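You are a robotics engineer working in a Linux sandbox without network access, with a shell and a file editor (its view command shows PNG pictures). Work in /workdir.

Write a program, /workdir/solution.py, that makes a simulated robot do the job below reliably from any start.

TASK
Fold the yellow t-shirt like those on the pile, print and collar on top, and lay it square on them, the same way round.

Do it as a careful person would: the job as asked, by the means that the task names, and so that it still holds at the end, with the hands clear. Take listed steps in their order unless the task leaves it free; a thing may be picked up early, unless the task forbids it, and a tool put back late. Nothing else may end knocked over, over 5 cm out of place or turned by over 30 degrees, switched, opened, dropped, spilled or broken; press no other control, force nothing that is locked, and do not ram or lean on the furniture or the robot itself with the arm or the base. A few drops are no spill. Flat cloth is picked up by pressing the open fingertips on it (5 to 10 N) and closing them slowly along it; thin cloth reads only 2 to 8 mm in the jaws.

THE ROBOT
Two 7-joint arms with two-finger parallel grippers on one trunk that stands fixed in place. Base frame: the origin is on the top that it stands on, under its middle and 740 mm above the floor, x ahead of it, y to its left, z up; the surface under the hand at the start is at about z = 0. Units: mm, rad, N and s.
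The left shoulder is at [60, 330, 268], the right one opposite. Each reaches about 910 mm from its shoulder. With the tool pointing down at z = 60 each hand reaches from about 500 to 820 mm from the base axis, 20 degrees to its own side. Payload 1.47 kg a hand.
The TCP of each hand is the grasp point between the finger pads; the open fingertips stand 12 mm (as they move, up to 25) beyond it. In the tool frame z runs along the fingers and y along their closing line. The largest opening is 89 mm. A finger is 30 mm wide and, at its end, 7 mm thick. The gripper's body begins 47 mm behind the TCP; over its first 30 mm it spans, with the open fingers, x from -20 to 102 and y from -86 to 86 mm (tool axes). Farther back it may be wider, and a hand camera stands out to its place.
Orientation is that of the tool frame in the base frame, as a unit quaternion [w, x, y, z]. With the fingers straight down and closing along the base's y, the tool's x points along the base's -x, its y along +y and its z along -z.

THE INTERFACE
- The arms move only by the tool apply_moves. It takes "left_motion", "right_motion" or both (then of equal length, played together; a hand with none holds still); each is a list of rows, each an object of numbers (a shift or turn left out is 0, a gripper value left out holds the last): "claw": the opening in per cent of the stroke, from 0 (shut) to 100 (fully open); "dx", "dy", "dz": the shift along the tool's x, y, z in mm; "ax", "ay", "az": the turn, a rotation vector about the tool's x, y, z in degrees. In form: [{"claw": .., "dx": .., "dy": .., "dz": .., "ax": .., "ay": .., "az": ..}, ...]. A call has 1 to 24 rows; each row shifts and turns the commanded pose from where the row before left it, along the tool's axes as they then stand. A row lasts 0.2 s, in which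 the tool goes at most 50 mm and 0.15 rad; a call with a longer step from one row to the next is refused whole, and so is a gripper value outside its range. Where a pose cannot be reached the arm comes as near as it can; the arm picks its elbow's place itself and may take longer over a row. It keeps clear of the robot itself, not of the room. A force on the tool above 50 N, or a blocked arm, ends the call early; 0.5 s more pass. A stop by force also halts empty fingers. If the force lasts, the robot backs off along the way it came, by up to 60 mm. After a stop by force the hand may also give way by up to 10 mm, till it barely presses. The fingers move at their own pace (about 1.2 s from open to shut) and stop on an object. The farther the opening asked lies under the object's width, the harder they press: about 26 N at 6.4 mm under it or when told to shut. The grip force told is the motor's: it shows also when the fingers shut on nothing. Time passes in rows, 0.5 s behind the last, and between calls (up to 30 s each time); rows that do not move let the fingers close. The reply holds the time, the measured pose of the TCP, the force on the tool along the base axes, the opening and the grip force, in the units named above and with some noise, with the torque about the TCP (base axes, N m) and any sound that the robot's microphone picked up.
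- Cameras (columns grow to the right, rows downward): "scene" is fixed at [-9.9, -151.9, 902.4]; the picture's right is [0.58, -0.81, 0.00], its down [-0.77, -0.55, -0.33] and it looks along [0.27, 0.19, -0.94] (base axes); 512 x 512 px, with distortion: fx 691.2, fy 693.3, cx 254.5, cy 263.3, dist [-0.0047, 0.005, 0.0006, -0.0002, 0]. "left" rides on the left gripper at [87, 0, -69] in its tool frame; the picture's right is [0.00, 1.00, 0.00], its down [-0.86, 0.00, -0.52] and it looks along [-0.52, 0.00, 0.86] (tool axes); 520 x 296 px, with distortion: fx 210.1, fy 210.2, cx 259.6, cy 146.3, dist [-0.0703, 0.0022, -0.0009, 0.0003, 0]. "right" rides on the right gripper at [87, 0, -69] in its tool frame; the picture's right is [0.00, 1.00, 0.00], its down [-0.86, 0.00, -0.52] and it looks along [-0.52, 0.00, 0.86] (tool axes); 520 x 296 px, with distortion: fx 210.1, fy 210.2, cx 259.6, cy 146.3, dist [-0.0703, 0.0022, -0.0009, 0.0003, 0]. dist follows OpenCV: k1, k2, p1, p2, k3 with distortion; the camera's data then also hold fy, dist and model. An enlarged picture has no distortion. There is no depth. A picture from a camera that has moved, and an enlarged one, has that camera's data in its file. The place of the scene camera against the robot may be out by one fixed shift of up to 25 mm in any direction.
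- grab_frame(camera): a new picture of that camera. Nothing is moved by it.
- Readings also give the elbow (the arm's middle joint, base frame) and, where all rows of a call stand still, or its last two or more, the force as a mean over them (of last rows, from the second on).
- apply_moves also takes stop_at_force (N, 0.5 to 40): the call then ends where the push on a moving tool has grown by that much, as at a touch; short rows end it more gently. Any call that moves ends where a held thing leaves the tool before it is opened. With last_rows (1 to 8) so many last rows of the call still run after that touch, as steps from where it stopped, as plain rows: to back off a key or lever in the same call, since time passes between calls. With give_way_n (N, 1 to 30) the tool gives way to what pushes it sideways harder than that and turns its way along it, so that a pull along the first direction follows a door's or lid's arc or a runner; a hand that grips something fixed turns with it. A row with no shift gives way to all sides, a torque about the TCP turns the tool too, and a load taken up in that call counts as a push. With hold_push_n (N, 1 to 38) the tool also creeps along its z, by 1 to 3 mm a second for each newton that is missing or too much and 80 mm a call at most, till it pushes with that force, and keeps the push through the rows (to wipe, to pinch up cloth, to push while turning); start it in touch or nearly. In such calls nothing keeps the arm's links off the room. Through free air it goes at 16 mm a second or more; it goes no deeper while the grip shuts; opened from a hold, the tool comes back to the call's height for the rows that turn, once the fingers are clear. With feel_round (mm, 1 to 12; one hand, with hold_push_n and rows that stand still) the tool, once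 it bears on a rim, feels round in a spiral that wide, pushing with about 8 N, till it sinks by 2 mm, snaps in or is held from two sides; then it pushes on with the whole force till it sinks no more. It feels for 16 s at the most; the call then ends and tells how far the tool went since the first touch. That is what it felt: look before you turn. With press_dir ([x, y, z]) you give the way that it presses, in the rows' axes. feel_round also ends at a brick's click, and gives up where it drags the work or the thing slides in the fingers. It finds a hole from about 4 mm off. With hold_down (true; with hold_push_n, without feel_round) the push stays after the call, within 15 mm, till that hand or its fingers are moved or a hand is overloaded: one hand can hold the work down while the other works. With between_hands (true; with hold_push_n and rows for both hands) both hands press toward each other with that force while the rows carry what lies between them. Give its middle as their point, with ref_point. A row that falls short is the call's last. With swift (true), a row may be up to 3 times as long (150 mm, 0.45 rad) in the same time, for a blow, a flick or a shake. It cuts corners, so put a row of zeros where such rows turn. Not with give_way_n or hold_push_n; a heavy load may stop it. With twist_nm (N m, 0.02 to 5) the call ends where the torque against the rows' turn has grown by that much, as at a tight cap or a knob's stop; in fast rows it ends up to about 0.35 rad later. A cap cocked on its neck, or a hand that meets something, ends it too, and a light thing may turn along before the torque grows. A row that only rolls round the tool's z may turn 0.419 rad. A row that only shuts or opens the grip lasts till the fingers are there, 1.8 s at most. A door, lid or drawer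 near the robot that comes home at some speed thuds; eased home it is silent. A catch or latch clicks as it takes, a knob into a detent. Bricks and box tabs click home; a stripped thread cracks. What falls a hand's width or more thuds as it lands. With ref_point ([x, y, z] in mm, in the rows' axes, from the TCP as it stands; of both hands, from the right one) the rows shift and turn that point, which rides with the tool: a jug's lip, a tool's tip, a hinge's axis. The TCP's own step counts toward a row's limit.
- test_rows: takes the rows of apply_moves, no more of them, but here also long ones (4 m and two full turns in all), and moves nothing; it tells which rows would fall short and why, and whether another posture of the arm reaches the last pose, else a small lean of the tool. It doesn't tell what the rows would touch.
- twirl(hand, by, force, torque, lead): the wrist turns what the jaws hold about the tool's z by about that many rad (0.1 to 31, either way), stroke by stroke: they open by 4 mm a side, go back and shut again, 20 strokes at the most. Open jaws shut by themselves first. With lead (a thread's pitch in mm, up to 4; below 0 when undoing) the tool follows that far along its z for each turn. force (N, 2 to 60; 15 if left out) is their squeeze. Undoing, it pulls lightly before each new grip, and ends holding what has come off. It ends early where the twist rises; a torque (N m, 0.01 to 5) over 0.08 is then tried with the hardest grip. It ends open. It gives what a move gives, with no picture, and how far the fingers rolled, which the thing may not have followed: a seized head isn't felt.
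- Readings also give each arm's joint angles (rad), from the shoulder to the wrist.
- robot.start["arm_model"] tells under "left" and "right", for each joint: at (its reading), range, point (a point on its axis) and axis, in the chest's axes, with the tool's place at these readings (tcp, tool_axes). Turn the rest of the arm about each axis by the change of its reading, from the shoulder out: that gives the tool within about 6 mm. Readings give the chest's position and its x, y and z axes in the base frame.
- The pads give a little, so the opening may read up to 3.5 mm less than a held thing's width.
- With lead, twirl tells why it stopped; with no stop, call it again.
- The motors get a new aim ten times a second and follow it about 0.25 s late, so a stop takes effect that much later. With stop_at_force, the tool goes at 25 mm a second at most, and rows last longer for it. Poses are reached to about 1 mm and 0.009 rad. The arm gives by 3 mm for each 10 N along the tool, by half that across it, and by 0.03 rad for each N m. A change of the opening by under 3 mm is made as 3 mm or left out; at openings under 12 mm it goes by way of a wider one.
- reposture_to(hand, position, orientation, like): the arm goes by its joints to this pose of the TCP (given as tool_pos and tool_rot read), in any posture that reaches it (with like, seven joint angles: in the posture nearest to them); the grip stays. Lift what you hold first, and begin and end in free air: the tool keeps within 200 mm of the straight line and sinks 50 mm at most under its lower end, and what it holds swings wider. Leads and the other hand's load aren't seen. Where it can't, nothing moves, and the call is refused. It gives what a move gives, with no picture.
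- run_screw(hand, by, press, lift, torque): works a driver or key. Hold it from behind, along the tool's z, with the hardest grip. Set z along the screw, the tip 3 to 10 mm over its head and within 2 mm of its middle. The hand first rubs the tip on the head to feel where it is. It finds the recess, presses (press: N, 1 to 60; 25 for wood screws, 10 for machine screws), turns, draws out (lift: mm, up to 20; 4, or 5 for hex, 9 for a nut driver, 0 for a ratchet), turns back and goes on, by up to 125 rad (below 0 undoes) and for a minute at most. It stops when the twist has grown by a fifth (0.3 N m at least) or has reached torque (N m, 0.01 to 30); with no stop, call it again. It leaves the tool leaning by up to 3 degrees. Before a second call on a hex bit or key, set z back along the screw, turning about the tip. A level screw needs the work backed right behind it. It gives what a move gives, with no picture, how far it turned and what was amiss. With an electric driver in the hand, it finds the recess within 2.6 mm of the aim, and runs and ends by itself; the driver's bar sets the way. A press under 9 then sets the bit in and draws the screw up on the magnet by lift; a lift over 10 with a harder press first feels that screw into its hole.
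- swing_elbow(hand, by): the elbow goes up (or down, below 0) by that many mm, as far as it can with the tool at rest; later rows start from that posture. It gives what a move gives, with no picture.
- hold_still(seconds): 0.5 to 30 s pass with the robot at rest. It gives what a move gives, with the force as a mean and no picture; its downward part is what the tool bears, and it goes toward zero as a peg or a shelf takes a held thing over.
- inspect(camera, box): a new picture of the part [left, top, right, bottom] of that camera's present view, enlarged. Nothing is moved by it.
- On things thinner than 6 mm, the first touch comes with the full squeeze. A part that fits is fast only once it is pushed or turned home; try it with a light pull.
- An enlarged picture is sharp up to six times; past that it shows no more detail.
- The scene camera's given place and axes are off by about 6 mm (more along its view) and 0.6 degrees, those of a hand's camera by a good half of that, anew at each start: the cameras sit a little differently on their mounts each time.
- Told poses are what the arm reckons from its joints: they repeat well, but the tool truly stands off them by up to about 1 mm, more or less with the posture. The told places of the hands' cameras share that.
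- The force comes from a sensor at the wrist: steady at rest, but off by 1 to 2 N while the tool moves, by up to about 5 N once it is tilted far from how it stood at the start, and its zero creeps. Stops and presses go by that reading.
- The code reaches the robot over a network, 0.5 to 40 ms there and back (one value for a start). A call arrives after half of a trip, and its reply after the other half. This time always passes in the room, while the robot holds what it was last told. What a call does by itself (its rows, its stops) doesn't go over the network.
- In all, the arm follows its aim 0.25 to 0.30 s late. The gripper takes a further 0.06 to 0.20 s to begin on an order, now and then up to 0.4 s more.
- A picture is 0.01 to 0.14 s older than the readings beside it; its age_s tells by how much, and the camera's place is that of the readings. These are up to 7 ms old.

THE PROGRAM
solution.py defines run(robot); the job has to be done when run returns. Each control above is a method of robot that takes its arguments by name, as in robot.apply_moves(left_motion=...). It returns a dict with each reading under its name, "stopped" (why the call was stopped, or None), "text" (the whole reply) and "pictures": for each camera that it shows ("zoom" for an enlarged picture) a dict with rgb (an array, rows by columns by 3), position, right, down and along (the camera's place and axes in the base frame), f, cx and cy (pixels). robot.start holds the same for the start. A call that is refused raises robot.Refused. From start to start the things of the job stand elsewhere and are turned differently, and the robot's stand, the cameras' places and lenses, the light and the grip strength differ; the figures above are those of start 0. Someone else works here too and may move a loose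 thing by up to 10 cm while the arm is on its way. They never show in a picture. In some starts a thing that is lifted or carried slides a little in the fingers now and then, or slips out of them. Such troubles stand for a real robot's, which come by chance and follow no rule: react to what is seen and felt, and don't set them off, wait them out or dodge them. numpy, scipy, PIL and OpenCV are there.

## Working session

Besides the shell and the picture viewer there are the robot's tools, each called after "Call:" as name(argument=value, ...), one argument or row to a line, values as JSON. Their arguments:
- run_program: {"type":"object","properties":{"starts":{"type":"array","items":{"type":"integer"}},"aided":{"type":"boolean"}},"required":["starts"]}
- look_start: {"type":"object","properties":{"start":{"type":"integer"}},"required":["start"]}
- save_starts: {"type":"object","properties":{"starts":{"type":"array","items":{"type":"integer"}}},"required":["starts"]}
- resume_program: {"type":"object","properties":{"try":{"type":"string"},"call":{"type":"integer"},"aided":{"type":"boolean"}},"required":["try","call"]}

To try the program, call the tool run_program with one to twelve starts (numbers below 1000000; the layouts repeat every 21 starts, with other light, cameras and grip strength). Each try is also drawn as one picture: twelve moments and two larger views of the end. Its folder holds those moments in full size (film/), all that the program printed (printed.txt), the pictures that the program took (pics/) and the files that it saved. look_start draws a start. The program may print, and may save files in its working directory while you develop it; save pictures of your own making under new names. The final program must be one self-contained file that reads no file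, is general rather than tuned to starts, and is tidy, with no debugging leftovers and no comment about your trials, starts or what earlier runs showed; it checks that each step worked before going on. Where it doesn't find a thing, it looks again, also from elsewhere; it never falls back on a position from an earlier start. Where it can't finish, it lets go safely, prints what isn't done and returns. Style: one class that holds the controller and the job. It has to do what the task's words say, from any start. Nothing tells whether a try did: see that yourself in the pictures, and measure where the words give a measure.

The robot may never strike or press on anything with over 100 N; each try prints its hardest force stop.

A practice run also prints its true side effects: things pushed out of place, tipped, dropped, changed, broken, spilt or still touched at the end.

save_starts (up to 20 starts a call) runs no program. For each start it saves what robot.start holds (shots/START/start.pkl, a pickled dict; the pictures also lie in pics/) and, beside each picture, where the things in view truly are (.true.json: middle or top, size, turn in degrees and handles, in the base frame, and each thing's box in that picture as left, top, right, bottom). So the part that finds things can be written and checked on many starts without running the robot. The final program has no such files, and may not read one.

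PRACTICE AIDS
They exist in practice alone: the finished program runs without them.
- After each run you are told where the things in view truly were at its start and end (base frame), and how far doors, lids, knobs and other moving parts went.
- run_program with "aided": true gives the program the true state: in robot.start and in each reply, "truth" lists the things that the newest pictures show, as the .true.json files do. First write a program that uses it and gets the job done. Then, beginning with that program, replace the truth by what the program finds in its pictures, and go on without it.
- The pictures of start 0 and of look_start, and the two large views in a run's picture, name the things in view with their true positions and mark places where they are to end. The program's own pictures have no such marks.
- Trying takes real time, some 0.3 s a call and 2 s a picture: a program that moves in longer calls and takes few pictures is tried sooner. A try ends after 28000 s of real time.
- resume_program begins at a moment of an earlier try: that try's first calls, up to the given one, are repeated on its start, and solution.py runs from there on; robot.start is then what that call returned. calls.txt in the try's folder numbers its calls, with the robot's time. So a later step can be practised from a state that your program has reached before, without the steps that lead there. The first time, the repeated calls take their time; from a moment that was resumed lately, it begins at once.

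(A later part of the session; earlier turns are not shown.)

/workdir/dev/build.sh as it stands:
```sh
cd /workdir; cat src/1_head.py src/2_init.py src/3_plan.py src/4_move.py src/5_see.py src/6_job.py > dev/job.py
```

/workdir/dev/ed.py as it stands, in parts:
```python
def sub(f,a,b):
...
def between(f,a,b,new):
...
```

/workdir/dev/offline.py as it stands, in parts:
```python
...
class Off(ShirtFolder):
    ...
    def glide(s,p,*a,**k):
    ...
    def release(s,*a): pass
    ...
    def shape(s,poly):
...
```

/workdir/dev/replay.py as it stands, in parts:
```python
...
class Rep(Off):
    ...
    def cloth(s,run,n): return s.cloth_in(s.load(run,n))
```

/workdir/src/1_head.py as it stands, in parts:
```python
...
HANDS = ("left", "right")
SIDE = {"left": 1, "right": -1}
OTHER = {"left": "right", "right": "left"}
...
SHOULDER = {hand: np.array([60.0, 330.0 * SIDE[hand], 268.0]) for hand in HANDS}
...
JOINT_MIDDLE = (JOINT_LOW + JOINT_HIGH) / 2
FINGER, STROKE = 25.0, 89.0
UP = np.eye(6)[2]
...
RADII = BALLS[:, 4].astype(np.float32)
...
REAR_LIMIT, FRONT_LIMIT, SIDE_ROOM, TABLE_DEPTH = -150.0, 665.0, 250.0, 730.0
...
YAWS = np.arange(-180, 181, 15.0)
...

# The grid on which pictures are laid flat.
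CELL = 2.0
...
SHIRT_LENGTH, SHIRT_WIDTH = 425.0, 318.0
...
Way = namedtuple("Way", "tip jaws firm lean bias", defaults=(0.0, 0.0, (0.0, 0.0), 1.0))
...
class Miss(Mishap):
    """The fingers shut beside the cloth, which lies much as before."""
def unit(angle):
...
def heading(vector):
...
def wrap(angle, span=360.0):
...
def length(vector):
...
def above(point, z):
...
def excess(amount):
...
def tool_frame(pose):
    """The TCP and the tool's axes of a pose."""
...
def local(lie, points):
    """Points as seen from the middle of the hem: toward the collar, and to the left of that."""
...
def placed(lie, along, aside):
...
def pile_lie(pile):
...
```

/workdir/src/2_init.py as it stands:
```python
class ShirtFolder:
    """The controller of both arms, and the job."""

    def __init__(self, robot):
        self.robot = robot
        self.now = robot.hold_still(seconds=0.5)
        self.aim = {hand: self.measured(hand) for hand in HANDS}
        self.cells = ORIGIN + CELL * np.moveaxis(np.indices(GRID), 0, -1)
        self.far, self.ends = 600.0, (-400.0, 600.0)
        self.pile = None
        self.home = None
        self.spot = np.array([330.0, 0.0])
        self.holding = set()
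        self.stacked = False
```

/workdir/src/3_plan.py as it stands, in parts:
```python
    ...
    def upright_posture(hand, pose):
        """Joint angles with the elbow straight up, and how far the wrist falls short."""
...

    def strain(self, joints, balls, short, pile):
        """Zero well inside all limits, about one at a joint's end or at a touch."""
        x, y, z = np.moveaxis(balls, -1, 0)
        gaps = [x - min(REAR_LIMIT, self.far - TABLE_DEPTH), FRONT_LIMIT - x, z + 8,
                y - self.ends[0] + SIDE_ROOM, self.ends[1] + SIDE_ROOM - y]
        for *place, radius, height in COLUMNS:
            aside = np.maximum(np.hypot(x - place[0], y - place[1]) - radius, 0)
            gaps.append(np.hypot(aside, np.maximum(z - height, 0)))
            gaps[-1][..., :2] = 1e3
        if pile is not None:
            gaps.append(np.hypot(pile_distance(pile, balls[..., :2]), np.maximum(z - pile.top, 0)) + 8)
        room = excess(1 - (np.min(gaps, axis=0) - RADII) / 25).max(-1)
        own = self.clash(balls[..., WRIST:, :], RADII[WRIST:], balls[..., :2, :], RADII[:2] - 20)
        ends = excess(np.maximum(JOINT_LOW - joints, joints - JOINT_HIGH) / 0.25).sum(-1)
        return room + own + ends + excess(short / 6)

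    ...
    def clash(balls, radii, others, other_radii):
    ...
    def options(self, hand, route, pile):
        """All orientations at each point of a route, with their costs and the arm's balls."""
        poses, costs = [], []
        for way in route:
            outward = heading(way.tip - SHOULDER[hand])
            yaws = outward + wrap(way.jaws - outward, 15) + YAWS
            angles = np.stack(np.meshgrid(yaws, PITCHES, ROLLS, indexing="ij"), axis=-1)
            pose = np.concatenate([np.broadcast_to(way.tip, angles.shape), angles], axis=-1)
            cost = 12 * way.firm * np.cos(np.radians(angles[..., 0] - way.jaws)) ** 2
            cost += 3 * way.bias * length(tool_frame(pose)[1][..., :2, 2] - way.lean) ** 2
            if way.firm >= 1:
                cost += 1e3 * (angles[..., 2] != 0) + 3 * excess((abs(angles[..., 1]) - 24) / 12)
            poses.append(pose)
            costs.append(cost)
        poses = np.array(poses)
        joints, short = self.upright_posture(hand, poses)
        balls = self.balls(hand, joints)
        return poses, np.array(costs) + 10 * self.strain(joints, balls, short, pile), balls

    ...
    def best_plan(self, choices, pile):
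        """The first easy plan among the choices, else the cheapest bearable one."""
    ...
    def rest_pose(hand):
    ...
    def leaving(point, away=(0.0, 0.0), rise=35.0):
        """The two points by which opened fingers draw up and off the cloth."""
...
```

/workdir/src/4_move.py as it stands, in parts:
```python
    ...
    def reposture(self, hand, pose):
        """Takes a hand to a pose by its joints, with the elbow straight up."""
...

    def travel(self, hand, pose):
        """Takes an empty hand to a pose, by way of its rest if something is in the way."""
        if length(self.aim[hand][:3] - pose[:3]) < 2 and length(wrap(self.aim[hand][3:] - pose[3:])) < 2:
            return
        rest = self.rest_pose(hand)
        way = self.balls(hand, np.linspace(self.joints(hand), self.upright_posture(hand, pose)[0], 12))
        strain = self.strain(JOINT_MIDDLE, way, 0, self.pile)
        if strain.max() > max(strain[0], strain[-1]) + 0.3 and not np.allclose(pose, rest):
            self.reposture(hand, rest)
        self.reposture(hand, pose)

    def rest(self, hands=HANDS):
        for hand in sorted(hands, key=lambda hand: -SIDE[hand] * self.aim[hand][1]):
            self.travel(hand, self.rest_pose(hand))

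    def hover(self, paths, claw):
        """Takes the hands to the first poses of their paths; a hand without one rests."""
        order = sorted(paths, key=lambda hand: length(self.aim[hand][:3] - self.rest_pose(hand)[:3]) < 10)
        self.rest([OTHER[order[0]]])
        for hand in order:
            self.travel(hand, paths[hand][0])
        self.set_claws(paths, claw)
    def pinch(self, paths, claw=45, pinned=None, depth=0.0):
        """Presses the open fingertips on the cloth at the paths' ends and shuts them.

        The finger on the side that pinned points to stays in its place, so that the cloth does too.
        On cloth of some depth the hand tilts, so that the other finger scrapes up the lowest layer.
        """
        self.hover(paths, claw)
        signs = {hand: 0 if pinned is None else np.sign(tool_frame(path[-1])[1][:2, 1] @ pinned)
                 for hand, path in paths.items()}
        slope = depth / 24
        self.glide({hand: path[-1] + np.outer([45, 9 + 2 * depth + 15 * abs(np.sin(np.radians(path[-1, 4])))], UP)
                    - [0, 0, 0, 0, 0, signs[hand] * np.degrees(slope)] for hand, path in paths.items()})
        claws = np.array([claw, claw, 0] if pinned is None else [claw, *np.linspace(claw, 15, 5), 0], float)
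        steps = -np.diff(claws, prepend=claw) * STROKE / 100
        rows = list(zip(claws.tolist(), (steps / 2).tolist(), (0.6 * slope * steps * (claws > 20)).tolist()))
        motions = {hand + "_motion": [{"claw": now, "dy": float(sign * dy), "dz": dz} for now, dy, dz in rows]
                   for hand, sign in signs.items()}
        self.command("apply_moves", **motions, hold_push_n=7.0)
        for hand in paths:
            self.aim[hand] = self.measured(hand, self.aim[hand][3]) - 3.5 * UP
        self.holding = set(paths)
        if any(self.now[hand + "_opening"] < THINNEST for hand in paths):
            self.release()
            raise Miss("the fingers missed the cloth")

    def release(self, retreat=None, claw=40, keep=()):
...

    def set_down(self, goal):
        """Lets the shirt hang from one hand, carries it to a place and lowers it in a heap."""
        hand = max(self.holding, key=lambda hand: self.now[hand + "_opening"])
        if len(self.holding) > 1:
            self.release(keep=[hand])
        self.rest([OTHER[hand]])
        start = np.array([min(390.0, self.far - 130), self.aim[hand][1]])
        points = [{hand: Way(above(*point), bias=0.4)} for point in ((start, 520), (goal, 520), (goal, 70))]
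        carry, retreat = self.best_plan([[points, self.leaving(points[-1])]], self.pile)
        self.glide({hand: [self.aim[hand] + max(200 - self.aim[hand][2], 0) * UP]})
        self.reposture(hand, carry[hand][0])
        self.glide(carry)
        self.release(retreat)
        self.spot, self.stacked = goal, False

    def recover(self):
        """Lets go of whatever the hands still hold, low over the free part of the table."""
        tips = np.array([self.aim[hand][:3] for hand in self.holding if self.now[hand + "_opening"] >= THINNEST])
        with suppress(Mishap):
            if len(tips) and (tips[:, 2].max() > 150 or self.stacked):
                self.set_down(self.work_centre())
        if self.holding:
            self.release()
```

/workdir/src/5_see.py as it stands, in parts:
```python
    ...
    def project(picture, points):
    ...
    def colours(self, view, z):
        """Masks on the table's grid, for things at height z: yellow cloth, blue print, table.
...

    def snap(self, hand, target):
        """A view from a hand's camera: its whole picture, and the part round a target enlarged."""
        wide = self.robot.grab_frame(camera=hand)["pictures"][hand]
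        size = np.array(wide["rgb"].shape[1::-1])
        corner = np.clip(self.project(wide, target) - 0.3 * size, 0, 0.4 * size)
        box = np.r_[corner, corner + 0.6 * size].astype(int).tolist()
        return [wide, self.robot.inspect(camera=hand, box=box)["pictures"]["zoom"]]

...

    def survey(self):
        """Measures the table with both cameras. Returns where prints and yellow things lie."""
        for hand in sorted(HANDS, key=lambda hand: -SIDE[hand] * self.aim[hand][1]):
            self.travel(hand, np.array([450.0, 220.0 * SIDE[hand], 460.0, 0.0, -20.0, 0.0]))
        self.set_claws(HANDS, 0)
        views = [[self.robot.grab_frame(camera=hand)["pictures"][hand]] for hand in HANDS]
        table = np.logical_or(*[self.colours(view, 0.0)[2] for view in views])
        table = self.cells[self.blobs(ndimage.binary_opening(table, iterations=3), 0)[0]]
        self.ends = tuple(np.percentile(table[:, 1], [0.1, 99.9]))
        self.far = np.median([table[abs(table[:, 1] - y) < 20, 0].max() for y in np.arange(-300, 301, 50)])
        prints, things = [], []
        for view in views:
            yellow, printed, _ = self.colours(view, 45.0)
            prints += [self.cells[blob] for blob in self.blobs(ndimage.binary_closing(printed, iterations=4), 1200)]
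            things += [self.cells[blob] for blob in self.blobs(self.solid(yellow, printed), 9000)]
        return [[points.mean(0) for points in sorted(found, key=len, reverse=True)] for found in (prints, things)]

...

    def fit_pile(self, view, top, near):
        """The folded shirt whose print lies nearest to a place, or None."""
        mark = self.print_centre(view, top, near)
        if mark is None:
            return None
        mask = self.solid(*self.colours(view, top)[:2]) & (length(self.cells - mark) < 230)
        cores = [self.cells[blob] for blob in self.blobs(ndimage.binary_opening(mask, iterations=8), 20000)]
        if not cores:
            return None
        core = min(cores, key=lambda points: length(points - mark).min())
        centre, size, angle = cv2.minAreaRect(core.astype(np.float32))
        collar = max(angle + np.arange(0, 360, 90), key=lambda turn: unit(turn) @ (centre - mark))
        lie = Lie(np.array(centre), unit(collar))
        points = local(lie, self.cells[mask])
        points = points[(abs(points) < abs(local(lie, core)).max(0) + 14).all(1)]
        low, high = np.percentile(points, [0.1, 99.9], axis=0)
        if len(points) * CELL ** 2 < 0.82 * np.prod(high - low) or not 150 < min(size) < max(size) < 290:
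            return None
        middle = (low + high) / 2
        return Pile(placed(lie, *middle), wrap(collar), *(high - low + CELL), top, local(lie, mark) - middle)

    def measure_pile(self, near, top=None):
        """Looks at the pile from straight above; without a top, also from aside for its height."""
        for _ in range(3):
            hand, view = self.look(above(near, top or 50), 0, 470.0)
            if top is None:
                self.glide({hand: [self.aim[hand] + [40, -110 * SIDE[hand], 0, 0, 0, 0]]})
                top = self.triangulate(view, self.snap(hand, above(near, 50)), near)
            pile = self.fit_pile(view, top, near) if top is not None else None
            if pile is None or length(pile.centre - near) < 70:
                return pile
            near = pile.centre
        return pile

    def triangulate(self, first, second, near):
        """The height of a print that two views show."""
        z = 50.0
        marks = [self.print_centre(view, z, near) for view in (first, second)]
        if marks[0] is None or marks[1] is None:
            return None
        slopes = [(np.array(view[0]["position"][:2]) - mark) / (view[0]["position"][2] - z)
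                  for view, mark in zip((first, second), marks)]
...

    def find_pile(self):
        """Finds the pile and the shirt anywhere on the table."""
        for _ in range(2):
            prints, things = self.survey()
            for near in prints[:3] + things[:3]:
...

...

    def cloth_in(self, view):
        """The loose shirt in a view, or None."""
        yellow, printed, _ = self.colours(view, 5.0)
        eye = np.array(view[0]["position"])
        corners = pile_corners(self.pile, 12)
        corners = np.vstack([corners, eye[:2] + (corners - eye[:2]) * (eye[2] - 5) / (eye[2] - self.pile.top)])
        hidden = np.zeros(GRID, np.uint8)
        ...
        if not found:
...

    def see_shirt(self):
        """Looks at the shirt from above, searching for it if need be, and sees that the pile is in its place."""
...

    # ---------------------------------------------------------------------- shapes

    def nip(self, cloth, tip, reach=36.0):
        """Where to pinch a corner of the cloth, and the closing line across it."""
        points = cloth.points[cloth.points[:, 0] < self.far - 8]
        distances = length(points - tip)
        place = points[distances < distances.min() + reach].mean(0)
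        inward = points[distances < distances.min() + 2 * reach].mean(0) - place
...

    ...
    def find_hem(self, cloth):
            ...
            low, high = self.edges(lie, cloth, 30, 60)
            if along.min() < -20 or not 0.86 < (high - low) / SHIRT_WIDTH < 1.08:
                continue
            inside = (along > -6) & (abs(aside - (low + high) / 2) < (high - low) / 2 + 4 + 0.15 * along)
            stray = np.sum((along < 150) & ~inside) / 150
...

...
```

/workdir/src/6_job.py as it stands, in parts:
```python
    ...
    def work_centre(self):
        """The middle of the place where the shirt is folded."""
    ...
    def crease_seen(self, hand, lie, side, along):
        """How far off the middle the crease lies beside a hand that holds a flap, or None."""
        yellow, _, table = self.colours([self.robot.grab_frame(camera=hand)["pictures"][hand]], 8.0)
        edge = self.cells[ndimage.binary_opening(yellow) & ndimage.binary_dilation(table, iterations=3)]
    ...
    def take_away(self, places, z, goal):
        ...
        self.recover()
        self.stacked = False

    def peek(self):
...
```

```bash
cd /workdir; cp -r src tmp/src_039; cat > tmp/e1.py <<'E'
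import sys; sys.path.insert(0,'dev')
from ed import *
# ---- head
sub('1_head.py','''# The grid on which pictures are laid flat.''','''# Views from which a hand's camera is calibrated: its place from the print, its yaw and its pitch.
SIGHTS = (((0, 0, 470), -75, -24), ((0, 0, 470), 75, -24), ((0, 0, 270), 0, -30), ((-40, 0, 420), 0, -48),
          ((130, -110, 560), 0, -12))
EYE = np.array([87.0, 0.0, -69.0 - FINGER])

# The grid on which pictures are laid flat.''')
sub('2_init.py','''        self.pile = None
''','''        self.mounts = {}
        self.pile = None
''')
sub('2_init.py','''        self.stacked = False
''','''        self.misses = 0
        self.stacked = False
''')
# ---- plan
sub('3_plan.py','def strain(self, joints, balls, short, pile):','def strain(self, joints, balls, short, pile, caution=0.0):')
sub('3_plan.py','gaps = [x - min(REAR_LIMIT, self.far - TABLE_DEPTH), FRONT_LIMIT','gaps = [x - min(REAR_LIMIT, self.far - TABLE_DEPTH) - caution, FRONT_LIMIT')
sub('3_plan.py','10 * self.strain(joints, balls, short, pile), balls','10 * self.strain(joints, balls, short, pile, 25.0), balls')
sub('3_plan.py','cost += 1e3 * (angles[..., 2] != 0) + 3 * excess((abs(angles[..., 1]) - 24) / 12)','cost += 1e3 * (angles[..., 2] != 0) + 0.1 * abs(angles[..., 1] / 12) ** 4')
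# ---- move
between('4_move.py','    def travel(','    def rest(','''    def travel(self, hand, pose):
        """Takes an empty hand to a pose, by way of its rest or of a freer place if something is in the way."""
        if length(self.aim[hand][:3] - pose[:3]) < 2 and length(wrap(self.aim[hand][3:] - pose[3:])) < 2:
            return
        rest = self.rest_pose(hand)
        way = self.balls(hand, np.linspace(self.joints(hand), self.upright_posture(hand, pose)[0], 12))
        strain = self.strain(JOINT_MIDDLE, way, 0, self.pile)
        if strain.max() < max(strain[0], strain[-1]) + 0.3 or np.allclose(pose, rest):
            with suppress(Mishap):
                return self.reposture(hand, pose)
        with suppress(Mishap):
            self.reposture(hand, rest)
            return self.reposture(hand, pose)
        freer = np.maximum(self.aim[hand] if np.allclose(pose, rest) else pose, [340, -1e3, 200, -1e3, -1e3, -1e3])
        if np.allclose(pose, rest):
            self.glide({hand: [freer]})
            return self.reposture(hand, pose)
        self.reposture(hand, freer)
        return self.glide({hand: [pose]})

''')
sub('4_move.py','''            self.release()
            raise Miss("the fingers missed the cloth")
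''','''            self.misses += 1
            self.release()
            raise Miss("the fingers missed the cloth")
        self.misses = 0

    def deeper(self):
        """How much farther into the cloth a pinch is to go after misses."""
        return 6.0 * (self.misses % 4)
''')
between('4_move.py','    def set_down(','XXXX' if 0 else '    def recover(','''    def set_down(self, courses):
        """Lets the shirt hang from one hand, and takes it down by the easiest of some courses."""
        hand = max(self.holding, key=lambda hand: self.now[hand + "_opening"])
        if len(self.holding) > 1:
            self.release(keep=[hand])
        self.rest([OTHER[hand]])
        start = (np.array([min(390.0, self.far - 130), self.aim[hand][1]]), 520)
        routes = [[{hand: Way(above(*point), bias=0.4)} for point in [start] + course] for course in courses]
        carry, retreat = self.best_plan([[route, self.leaving(route[-1])] for route in routes], self.pile)
        self.glide({hand: [self.aim[hand] + max(200 - self.aim[hand][2], 0) * UP]})
        self.reposture(hand, carry[hand][0])
        self.glide(carry)
        self.release(retreat)
        self.spot, self.stacked = np.mean([place for place, _ in courses[0]], axis=0), False

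''')
sub('4_move.py','self.set_down(self.work_centre())','self.set_down(self.trails())')
# ---- see
between('5_see.py','    def snap(','    def survey(','''    def picture(self, hand, box=None):
        """A picture from a hand's camera, or a part of it enlarged, with the camera's calibrated place."""
        if box is None:
            picture = self.robot.grab_frame(camera=hand)["pictures"][hand]
        else:
            picture = self.robot.inspect(camera=hand, box=box)["pictures"]["zoom"]
        axes = np.array([picture["right"], picture["down"], picture["along"]])
        shift, turn = self.mounts.get(hand, np.zeros((2, 3))) @ axes
        right, down, along = Rotation.from_rotvec(turn).apply(axes)
        return dict(picture, position=picture["position"] + shift, right=right, down=down, along=along)

    def snap(self, hand, target):
        """A view from a hand's camera: its whole picture, and the part round a target enlarged."""
        wide = self.picture(hand)
        size = np.array(wide["rgb"].shape[1::-1])
        corner = np.clip(self.project(wide, target) - 0.3 * size, 0, 0.4 * size)
        return [wide, self.picture(hand, np.r_[corner, corner + 0.6 * size].astype(int).tolist())]

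    def viewpoint(self, hand, eye, yaw=0.0, pitch=-12.0):
        """The cost and the pose with which a hand's camera stands at a place, turned about as asked."""
        poses = np.array([[0, 0, 0, turn, pitch - more, 0] for turn in YAWS for more in (0, 6, 12)], float)
        poses[:, :3] = eye - tool_frame(poses)[1] @ EYE
        joints, short = self.upright_posture(hand, poses)
        balls = self.balls(hand, joints)
        other = self.balls(OTHER[hand], self.upright_posture(OTHER[hand], self.rest_pose(OTHER[hand]))[0])
        costs = 10 * (self.strain(joints, balls, short, self.pile, 15.0) + self.clash(balls, RADII, other, RADII))
        costs += abs(poses[:, 3] - yaw) / 30 + (pitch - poses[:, 4]) / 12
        return costs.min(), poses[costs.argmin()]

    def look(self, target, ahead, height):
        """Brings a hand's camera over a target, or somewhat ahead of it. Returns the hand and its view."""
        choices = {hand: self.viewpoint(hand, above(target + [ahead, 0, 0], height)) for hand in HANDS}
        hand = min(HANDS, key=lambda hand: choices[hand][0] - 3 * (hand in self.mounts) - SIDE[hand] * target[1] / 2000)
        self.hover({hand: [choices[hand][1]]}, 100)
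        return hand, self.snap(hand, target)

    def calibrate(self, hand, mark):
        """Finds how a camera sits on its hand from several sights of a print. Returns the print's height, or None."""
        self.mounts.pop(hand, None)
        outward = heading(mark[:2] - SHOULDER[hand][:2]) / 2
        rows, sides = [np.eye(9)[3:] / np.repeat([3.0, 0.005], 3)[:, None]], [np.zeros(6)]
        for (x, y, z), yaw, pitch in SIGHTS:
            cost, pose = self.viewpoint(hand, above(mark[:2] + [x, y * SIDE[hand]], z), outward + yaw, pitch)
            if cost > 9:
                continue
            with suppress(Mishap):
                self.hover({hand: [pose]}, 100)
            view = self.snap(hand, mark)
            seen = self.print_centre(view, mark[2], mark[:2])
            if seen is not None and length(seen - mark[:2]) < 50:
                axes = np.array([view[0]["right"], view[0]["down"], view[0]["along"]])
                ray = above(seen, mark[2]) - view[0]["position"]
                square = np.eye(3) - np.outer(ray, ray) / (ray @ ray)
                rows.append(square @ np.hstack([np.eye(3), -axes.T, np.cross(ray, axes).T]))
                sides.append(square @ view[0]["position"])
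        fit, misfit = np.linalg.lstsq(np.vstack(rows), np.concatenate(sides), rcond=None)[:2]
        self.note("calibrated", hand, len(rows) - 1, fit[:6], np.degrees(fit[6:]) * 10, misfit)
        if len(rows) < 4 or misfit.sum() > 150:
            return None
        self.mounts[hand] = fit[3:].reshape(2, 3)
        return fit[2]

''')
sub('5_see.py','[[self.robot.grab_frame(camera=hand)["pictures"][hand]] for hand in HANDS]','[[self.picture(hand)] for hand in HANDS]')
between('5_see.py','    def measure_pile(','    def find_pile(','''    def measure_pile(self, near, top=None):
        """Looks at the pile from straight above, or returns None. A camera is calibrated at its first sight of it."""
        pile = None
        for _ in range(4):
            hand, view = self.look(above(near, top or 50), 0, 470.0)
            mark = self.print_centre(view, top or 50, near)
            if mark is None:
                return None
            if top is None or (hand not in self.mounts and not self.stacked):
                top = self.calibrate(hand, above(mark, top or 50)) or top
                continue
            pile = self.fit_pile(view, top, mark)
            if pile is None and self.pile and length(mark - near) < 170:
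                return self.pile._replace(centre=mark - placed(pile_lie(self.pile), *self.pile.mark) + self.pile.centre)
            if pile is None or length(pile.centre - near) < 70:
                break
            near = pile.centre
        return pile

''')
sub('5_see.py','''    def fit_pile(self, view, top, near):
        """The folded shirt whose print lies nearest to a place, or None."""
        mark = self.print_centre(view, top, near)
        if mark is None:
            return None
''','''    def fit_pile(self, view, top, mark):
        """The folded shirt whose print has its middle at a mark, or None."""
''')
sub('5_see.py','''    def cloth_in(self, view):
        """The loose shirt in a view, or None."""
        yellow, printed, _ = self.colours(view, 5.0)''','''    def cloth_in(self, view, z=5.0):
        """The loose shirt in a view, or None."""
        yellow, printed, _ = self.colours(view, z)''')
sub('5_see.py','(eye[2] - 5) / (eye[2] - self.pile.top)','(eye[2] - z) / (eye[2] - self.pile.top)')
sub('5_see.py','''    # ---------------------------------------------------------------------- shapes
''','''    def see_closely(self, place):
        """Looks at a folded shirt from right above a place on it."""
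        return self.cloth_in(self.look(above(place, 10), 0, 400.0)[1], 10.0) or self.see_shirt()

    # ---------------------------------------------------------------------- shapes
''')
sub('5_see.py','''        points = cloth.points[cloth.points[:, 0] < self.far - 8]
''','''        points = cloth.points[cloth.points[:, 0] < self.far - 8]
        reach += 1.5 * self.deeper()
''')
sub('5_see.py','''            if along.min() < -20 or not 0.86 < (high - low) / SHIRT_WIDTH < 1.08:
                continue
''','''            if along.min() < -20 or not 0.86 < (high - low) / SHIRT_WIDTH < 1.05:
                continue
            if len(cloth.printed) * CELL ** 2 > 2500 and (abs(local(lie, cloth.printed).mean(0) - [265, 0]) > 70).any():
                continue
''')
sub('6_job.py','[self.robot.grab_frame(camera=hand)["pictures"][hand]], 8.0','[self.picture(hand)], 8.0')
E
python3 tmp/e1.py && bash dev/build.sh; cat > tmp/cal.py <<'E'
import sys; sys.path.insert(0,'/workdir/dev')
from offline import *
rng=np.random.default_rng(0)
class C(Off):
    def note(s,*a): s.said=a
    def hover(s,p,c):
        for h in p: s.aim[h]=p[h][0]
    def cam(s,h):
        tcp,ax=tool_frame(s.aim[h]); pos=tcp+ax@[87,0,-69]; A=np.array([ax@v for v in ([0,1,0],[-.857,0,-.515],[-.515,0,.857])]); return pos,A
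    def snap(s,h,t):
        pos,A=s.cam(h); s.tp=pos+s.err[0]@A+rng.normal(0,.5,3); s.tA=Rotation.from_rotvec(s.err[1]@A+rng.normal(0,.0007,3)).apply(A)
        sh,tu=s.mounts.get(h,np.zeros((2,3)))@A; A=Rotation.from_rotvec(tu).apply(A)
        return [dict(position=pos+sh,right=A[0],down=A[1],along=A[2])]
    def seen(s,v,P,z):
        d=(s.tA@(P-s.tp))@np.array([v[0]['right'],v[0]['down'],v[0]['along']]); p=v[0]['position']; return (p+d*(z-p[2])/d[2])[:2]
    def print_centre(s,v,z,near): return s.seen(v,s.P,z)+rng.normal(0,.3,2)
for k in (0,1,2,4,9,13,15):
    E=[]
    for i in range(25):
        j=C(k); j.mounts={}; j.P=above(j.pile.centre,53); j.pile=None; j.err=np.array([rng.normal(0,[2.5,2.5,4]),rng.normal(0,.0045,3)])
        h,_=j.look(j.P,0,470.)
        def errs():
            o=[]
            for P,hh in ((A(360,0,0),590),(A(360,160,0),400)):
                j.hover({h:[j.viewpoint(h,above(P+[90*(hh>500),0,0],hh))[1]]},0); v=j.snap(h,P); Q=P+[0,-210*(hh>500),0]; o.append(length(j.seen(v,Q,0)-Q[:2]))
            return o
        a=errs(); top=j.calibrate(h,above(j.P[:2],50)); E.append(a+errs()+[abs((top or 0)-53),j.said[2],j.said[-1].sum()])
    print(k,h,np.sqrt(np.mean(np.square(E),0)))
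E
python3 tmp/cal.py
```

```text
0 right [5.28 3.94 1.45 1.21 2.85 5.   4.91]
1 right [5.6  3.88 1.82 1.14 2.36 5.   4.75]
2 left [6.16 4.93 1.97 1.12 2.83 5.   5.12]
4 right [ 5.85  4.75  2.16  1.59 10.89  4.    3.8 ]
9 left [5.29 4.06 2.15 1.19 3.35 5.   6.07]
13 left [5.78 4.87 1.66 1.21 4.37 5.   4.16]
15 left [5.09 3.69 2.14 1.12 2.79 5.   4.39]
```

```bash
cd /workdir; cat > tmp/e2.py <<'E'
import sys; sys.path.insert(0,'dev')
from ed import *
sub('1_head.py','''# Views from which a hand's camera is calibrated: its place from the print, its yaw and its pitch.
SIGHTS = (((0, 0, 470), -75, -24), ((0, 0, 470), 75, -24), ((0, 0, 270), 0, -30), ((-40, 0, 420), 0, -48),
          ((130, -110, 560), 0, -12))
''','''# Sights from which a hand's camera is calibrated: its way aside from the print, its height, yaw and pitch.
SIGHTS = ((0, 470, -75, -24), (0, 470, 75, -24), (0, 270, 0, -30), (120, 400, 0, -42), (-120, 540, 0, -12))
''')
sub('5_see.py','''        outward = heading(mark[:2] - SHOULDER[hand][:2]) / 2
''','''        outward = heading(mark[:2] - SHOULDER[hand][:2])
''')
sub('5_see.py','''        for (x, y, z), yaw, pitch in SIGHTS:
            cost, pose = self.viewpoint(hand, above(mark[:2] + [x, y * SIDE[hand]], z), outward + yaw, pitch)
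''','''        for aside, z, yaw, pitch in SIGHTS:
            eye = above(mark[:2] + aside * SIDE[hand] * unit(outward + 90), z)
            cost, pose = self.viewpoint(hand, eye, outward / 2 + yaw, pitch)
''')
sub('5_see.py',"- SIDE[hand] * target[1] / 2000)","- SIDE[hand] * target[1] / 300)")
E
python3 tmp/e2.py && bash dev/build.sh; sed -i 's/for k in (0,1,2,4,9,13,15)/for k in range(21)/; s/range(25)/range(12)/' tmp/cal.py; python3 tmp/cal.py
```

```text
0 right [5.   3.96 1.28 1.04 3.2  5.   3.68]
1 right [5.53 3.95 1.96 1.05 5.05 5.   5.6 ]
2 left [5.08 3.22 1.6  0.97 2.31 5.   4.37]
3 left [6.05 4.47 2.26 1.2  3.48 5.   5.07]
4 left [6.87 5.39 1.9  1.4  3.55 5.   5.74]
5 left [5.91 4.6  1.7  0.99 2.02 5.   5.09]
6 left [5.05 3.93 1.74 0.96 2.13 5.   3.61]
7 left [5.93 4.72 2.42 1.23 4.07 5.   4.35]
8 right [5.24 4.53 2.69 1.27 7.59 5.   4.16]
9 left [6.35 4.14 2.18 1.19 4.02 5.   3.21]
10 left [5.57 4.16 1.63 1.25 5.24 5.   5.05]
11 left [5.61 4.94 2.61 1.27 4.73 5.   4.93]
12 right [4.88 4.66 1.68 1.37 4.89 5.   5.18]
13 left [4.66 4.07 1.8  1.09 2.99 5.   3.7 ]
14 left [5.9  4.71 1.9  1.25 3.25 5.   4.26]
15 left [4.61 3.79 2.04 1.08 3.42 5.   4.6 ]
16 left [6.63 5.39 1.41 0.89 3.7  5.   4.66]
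17 left [5.53 4.7  2.07 1.16 3.46 5.   5.38]
18 left [6.46 5.12 1.75 0.95 2.64 5.   4.32]
19 left [6.87 5.16 1.87 1.1  2.73 5.   4.97]
20 left [6.86 5.15 1.97 1.1  5.81 5.   5.08]
```

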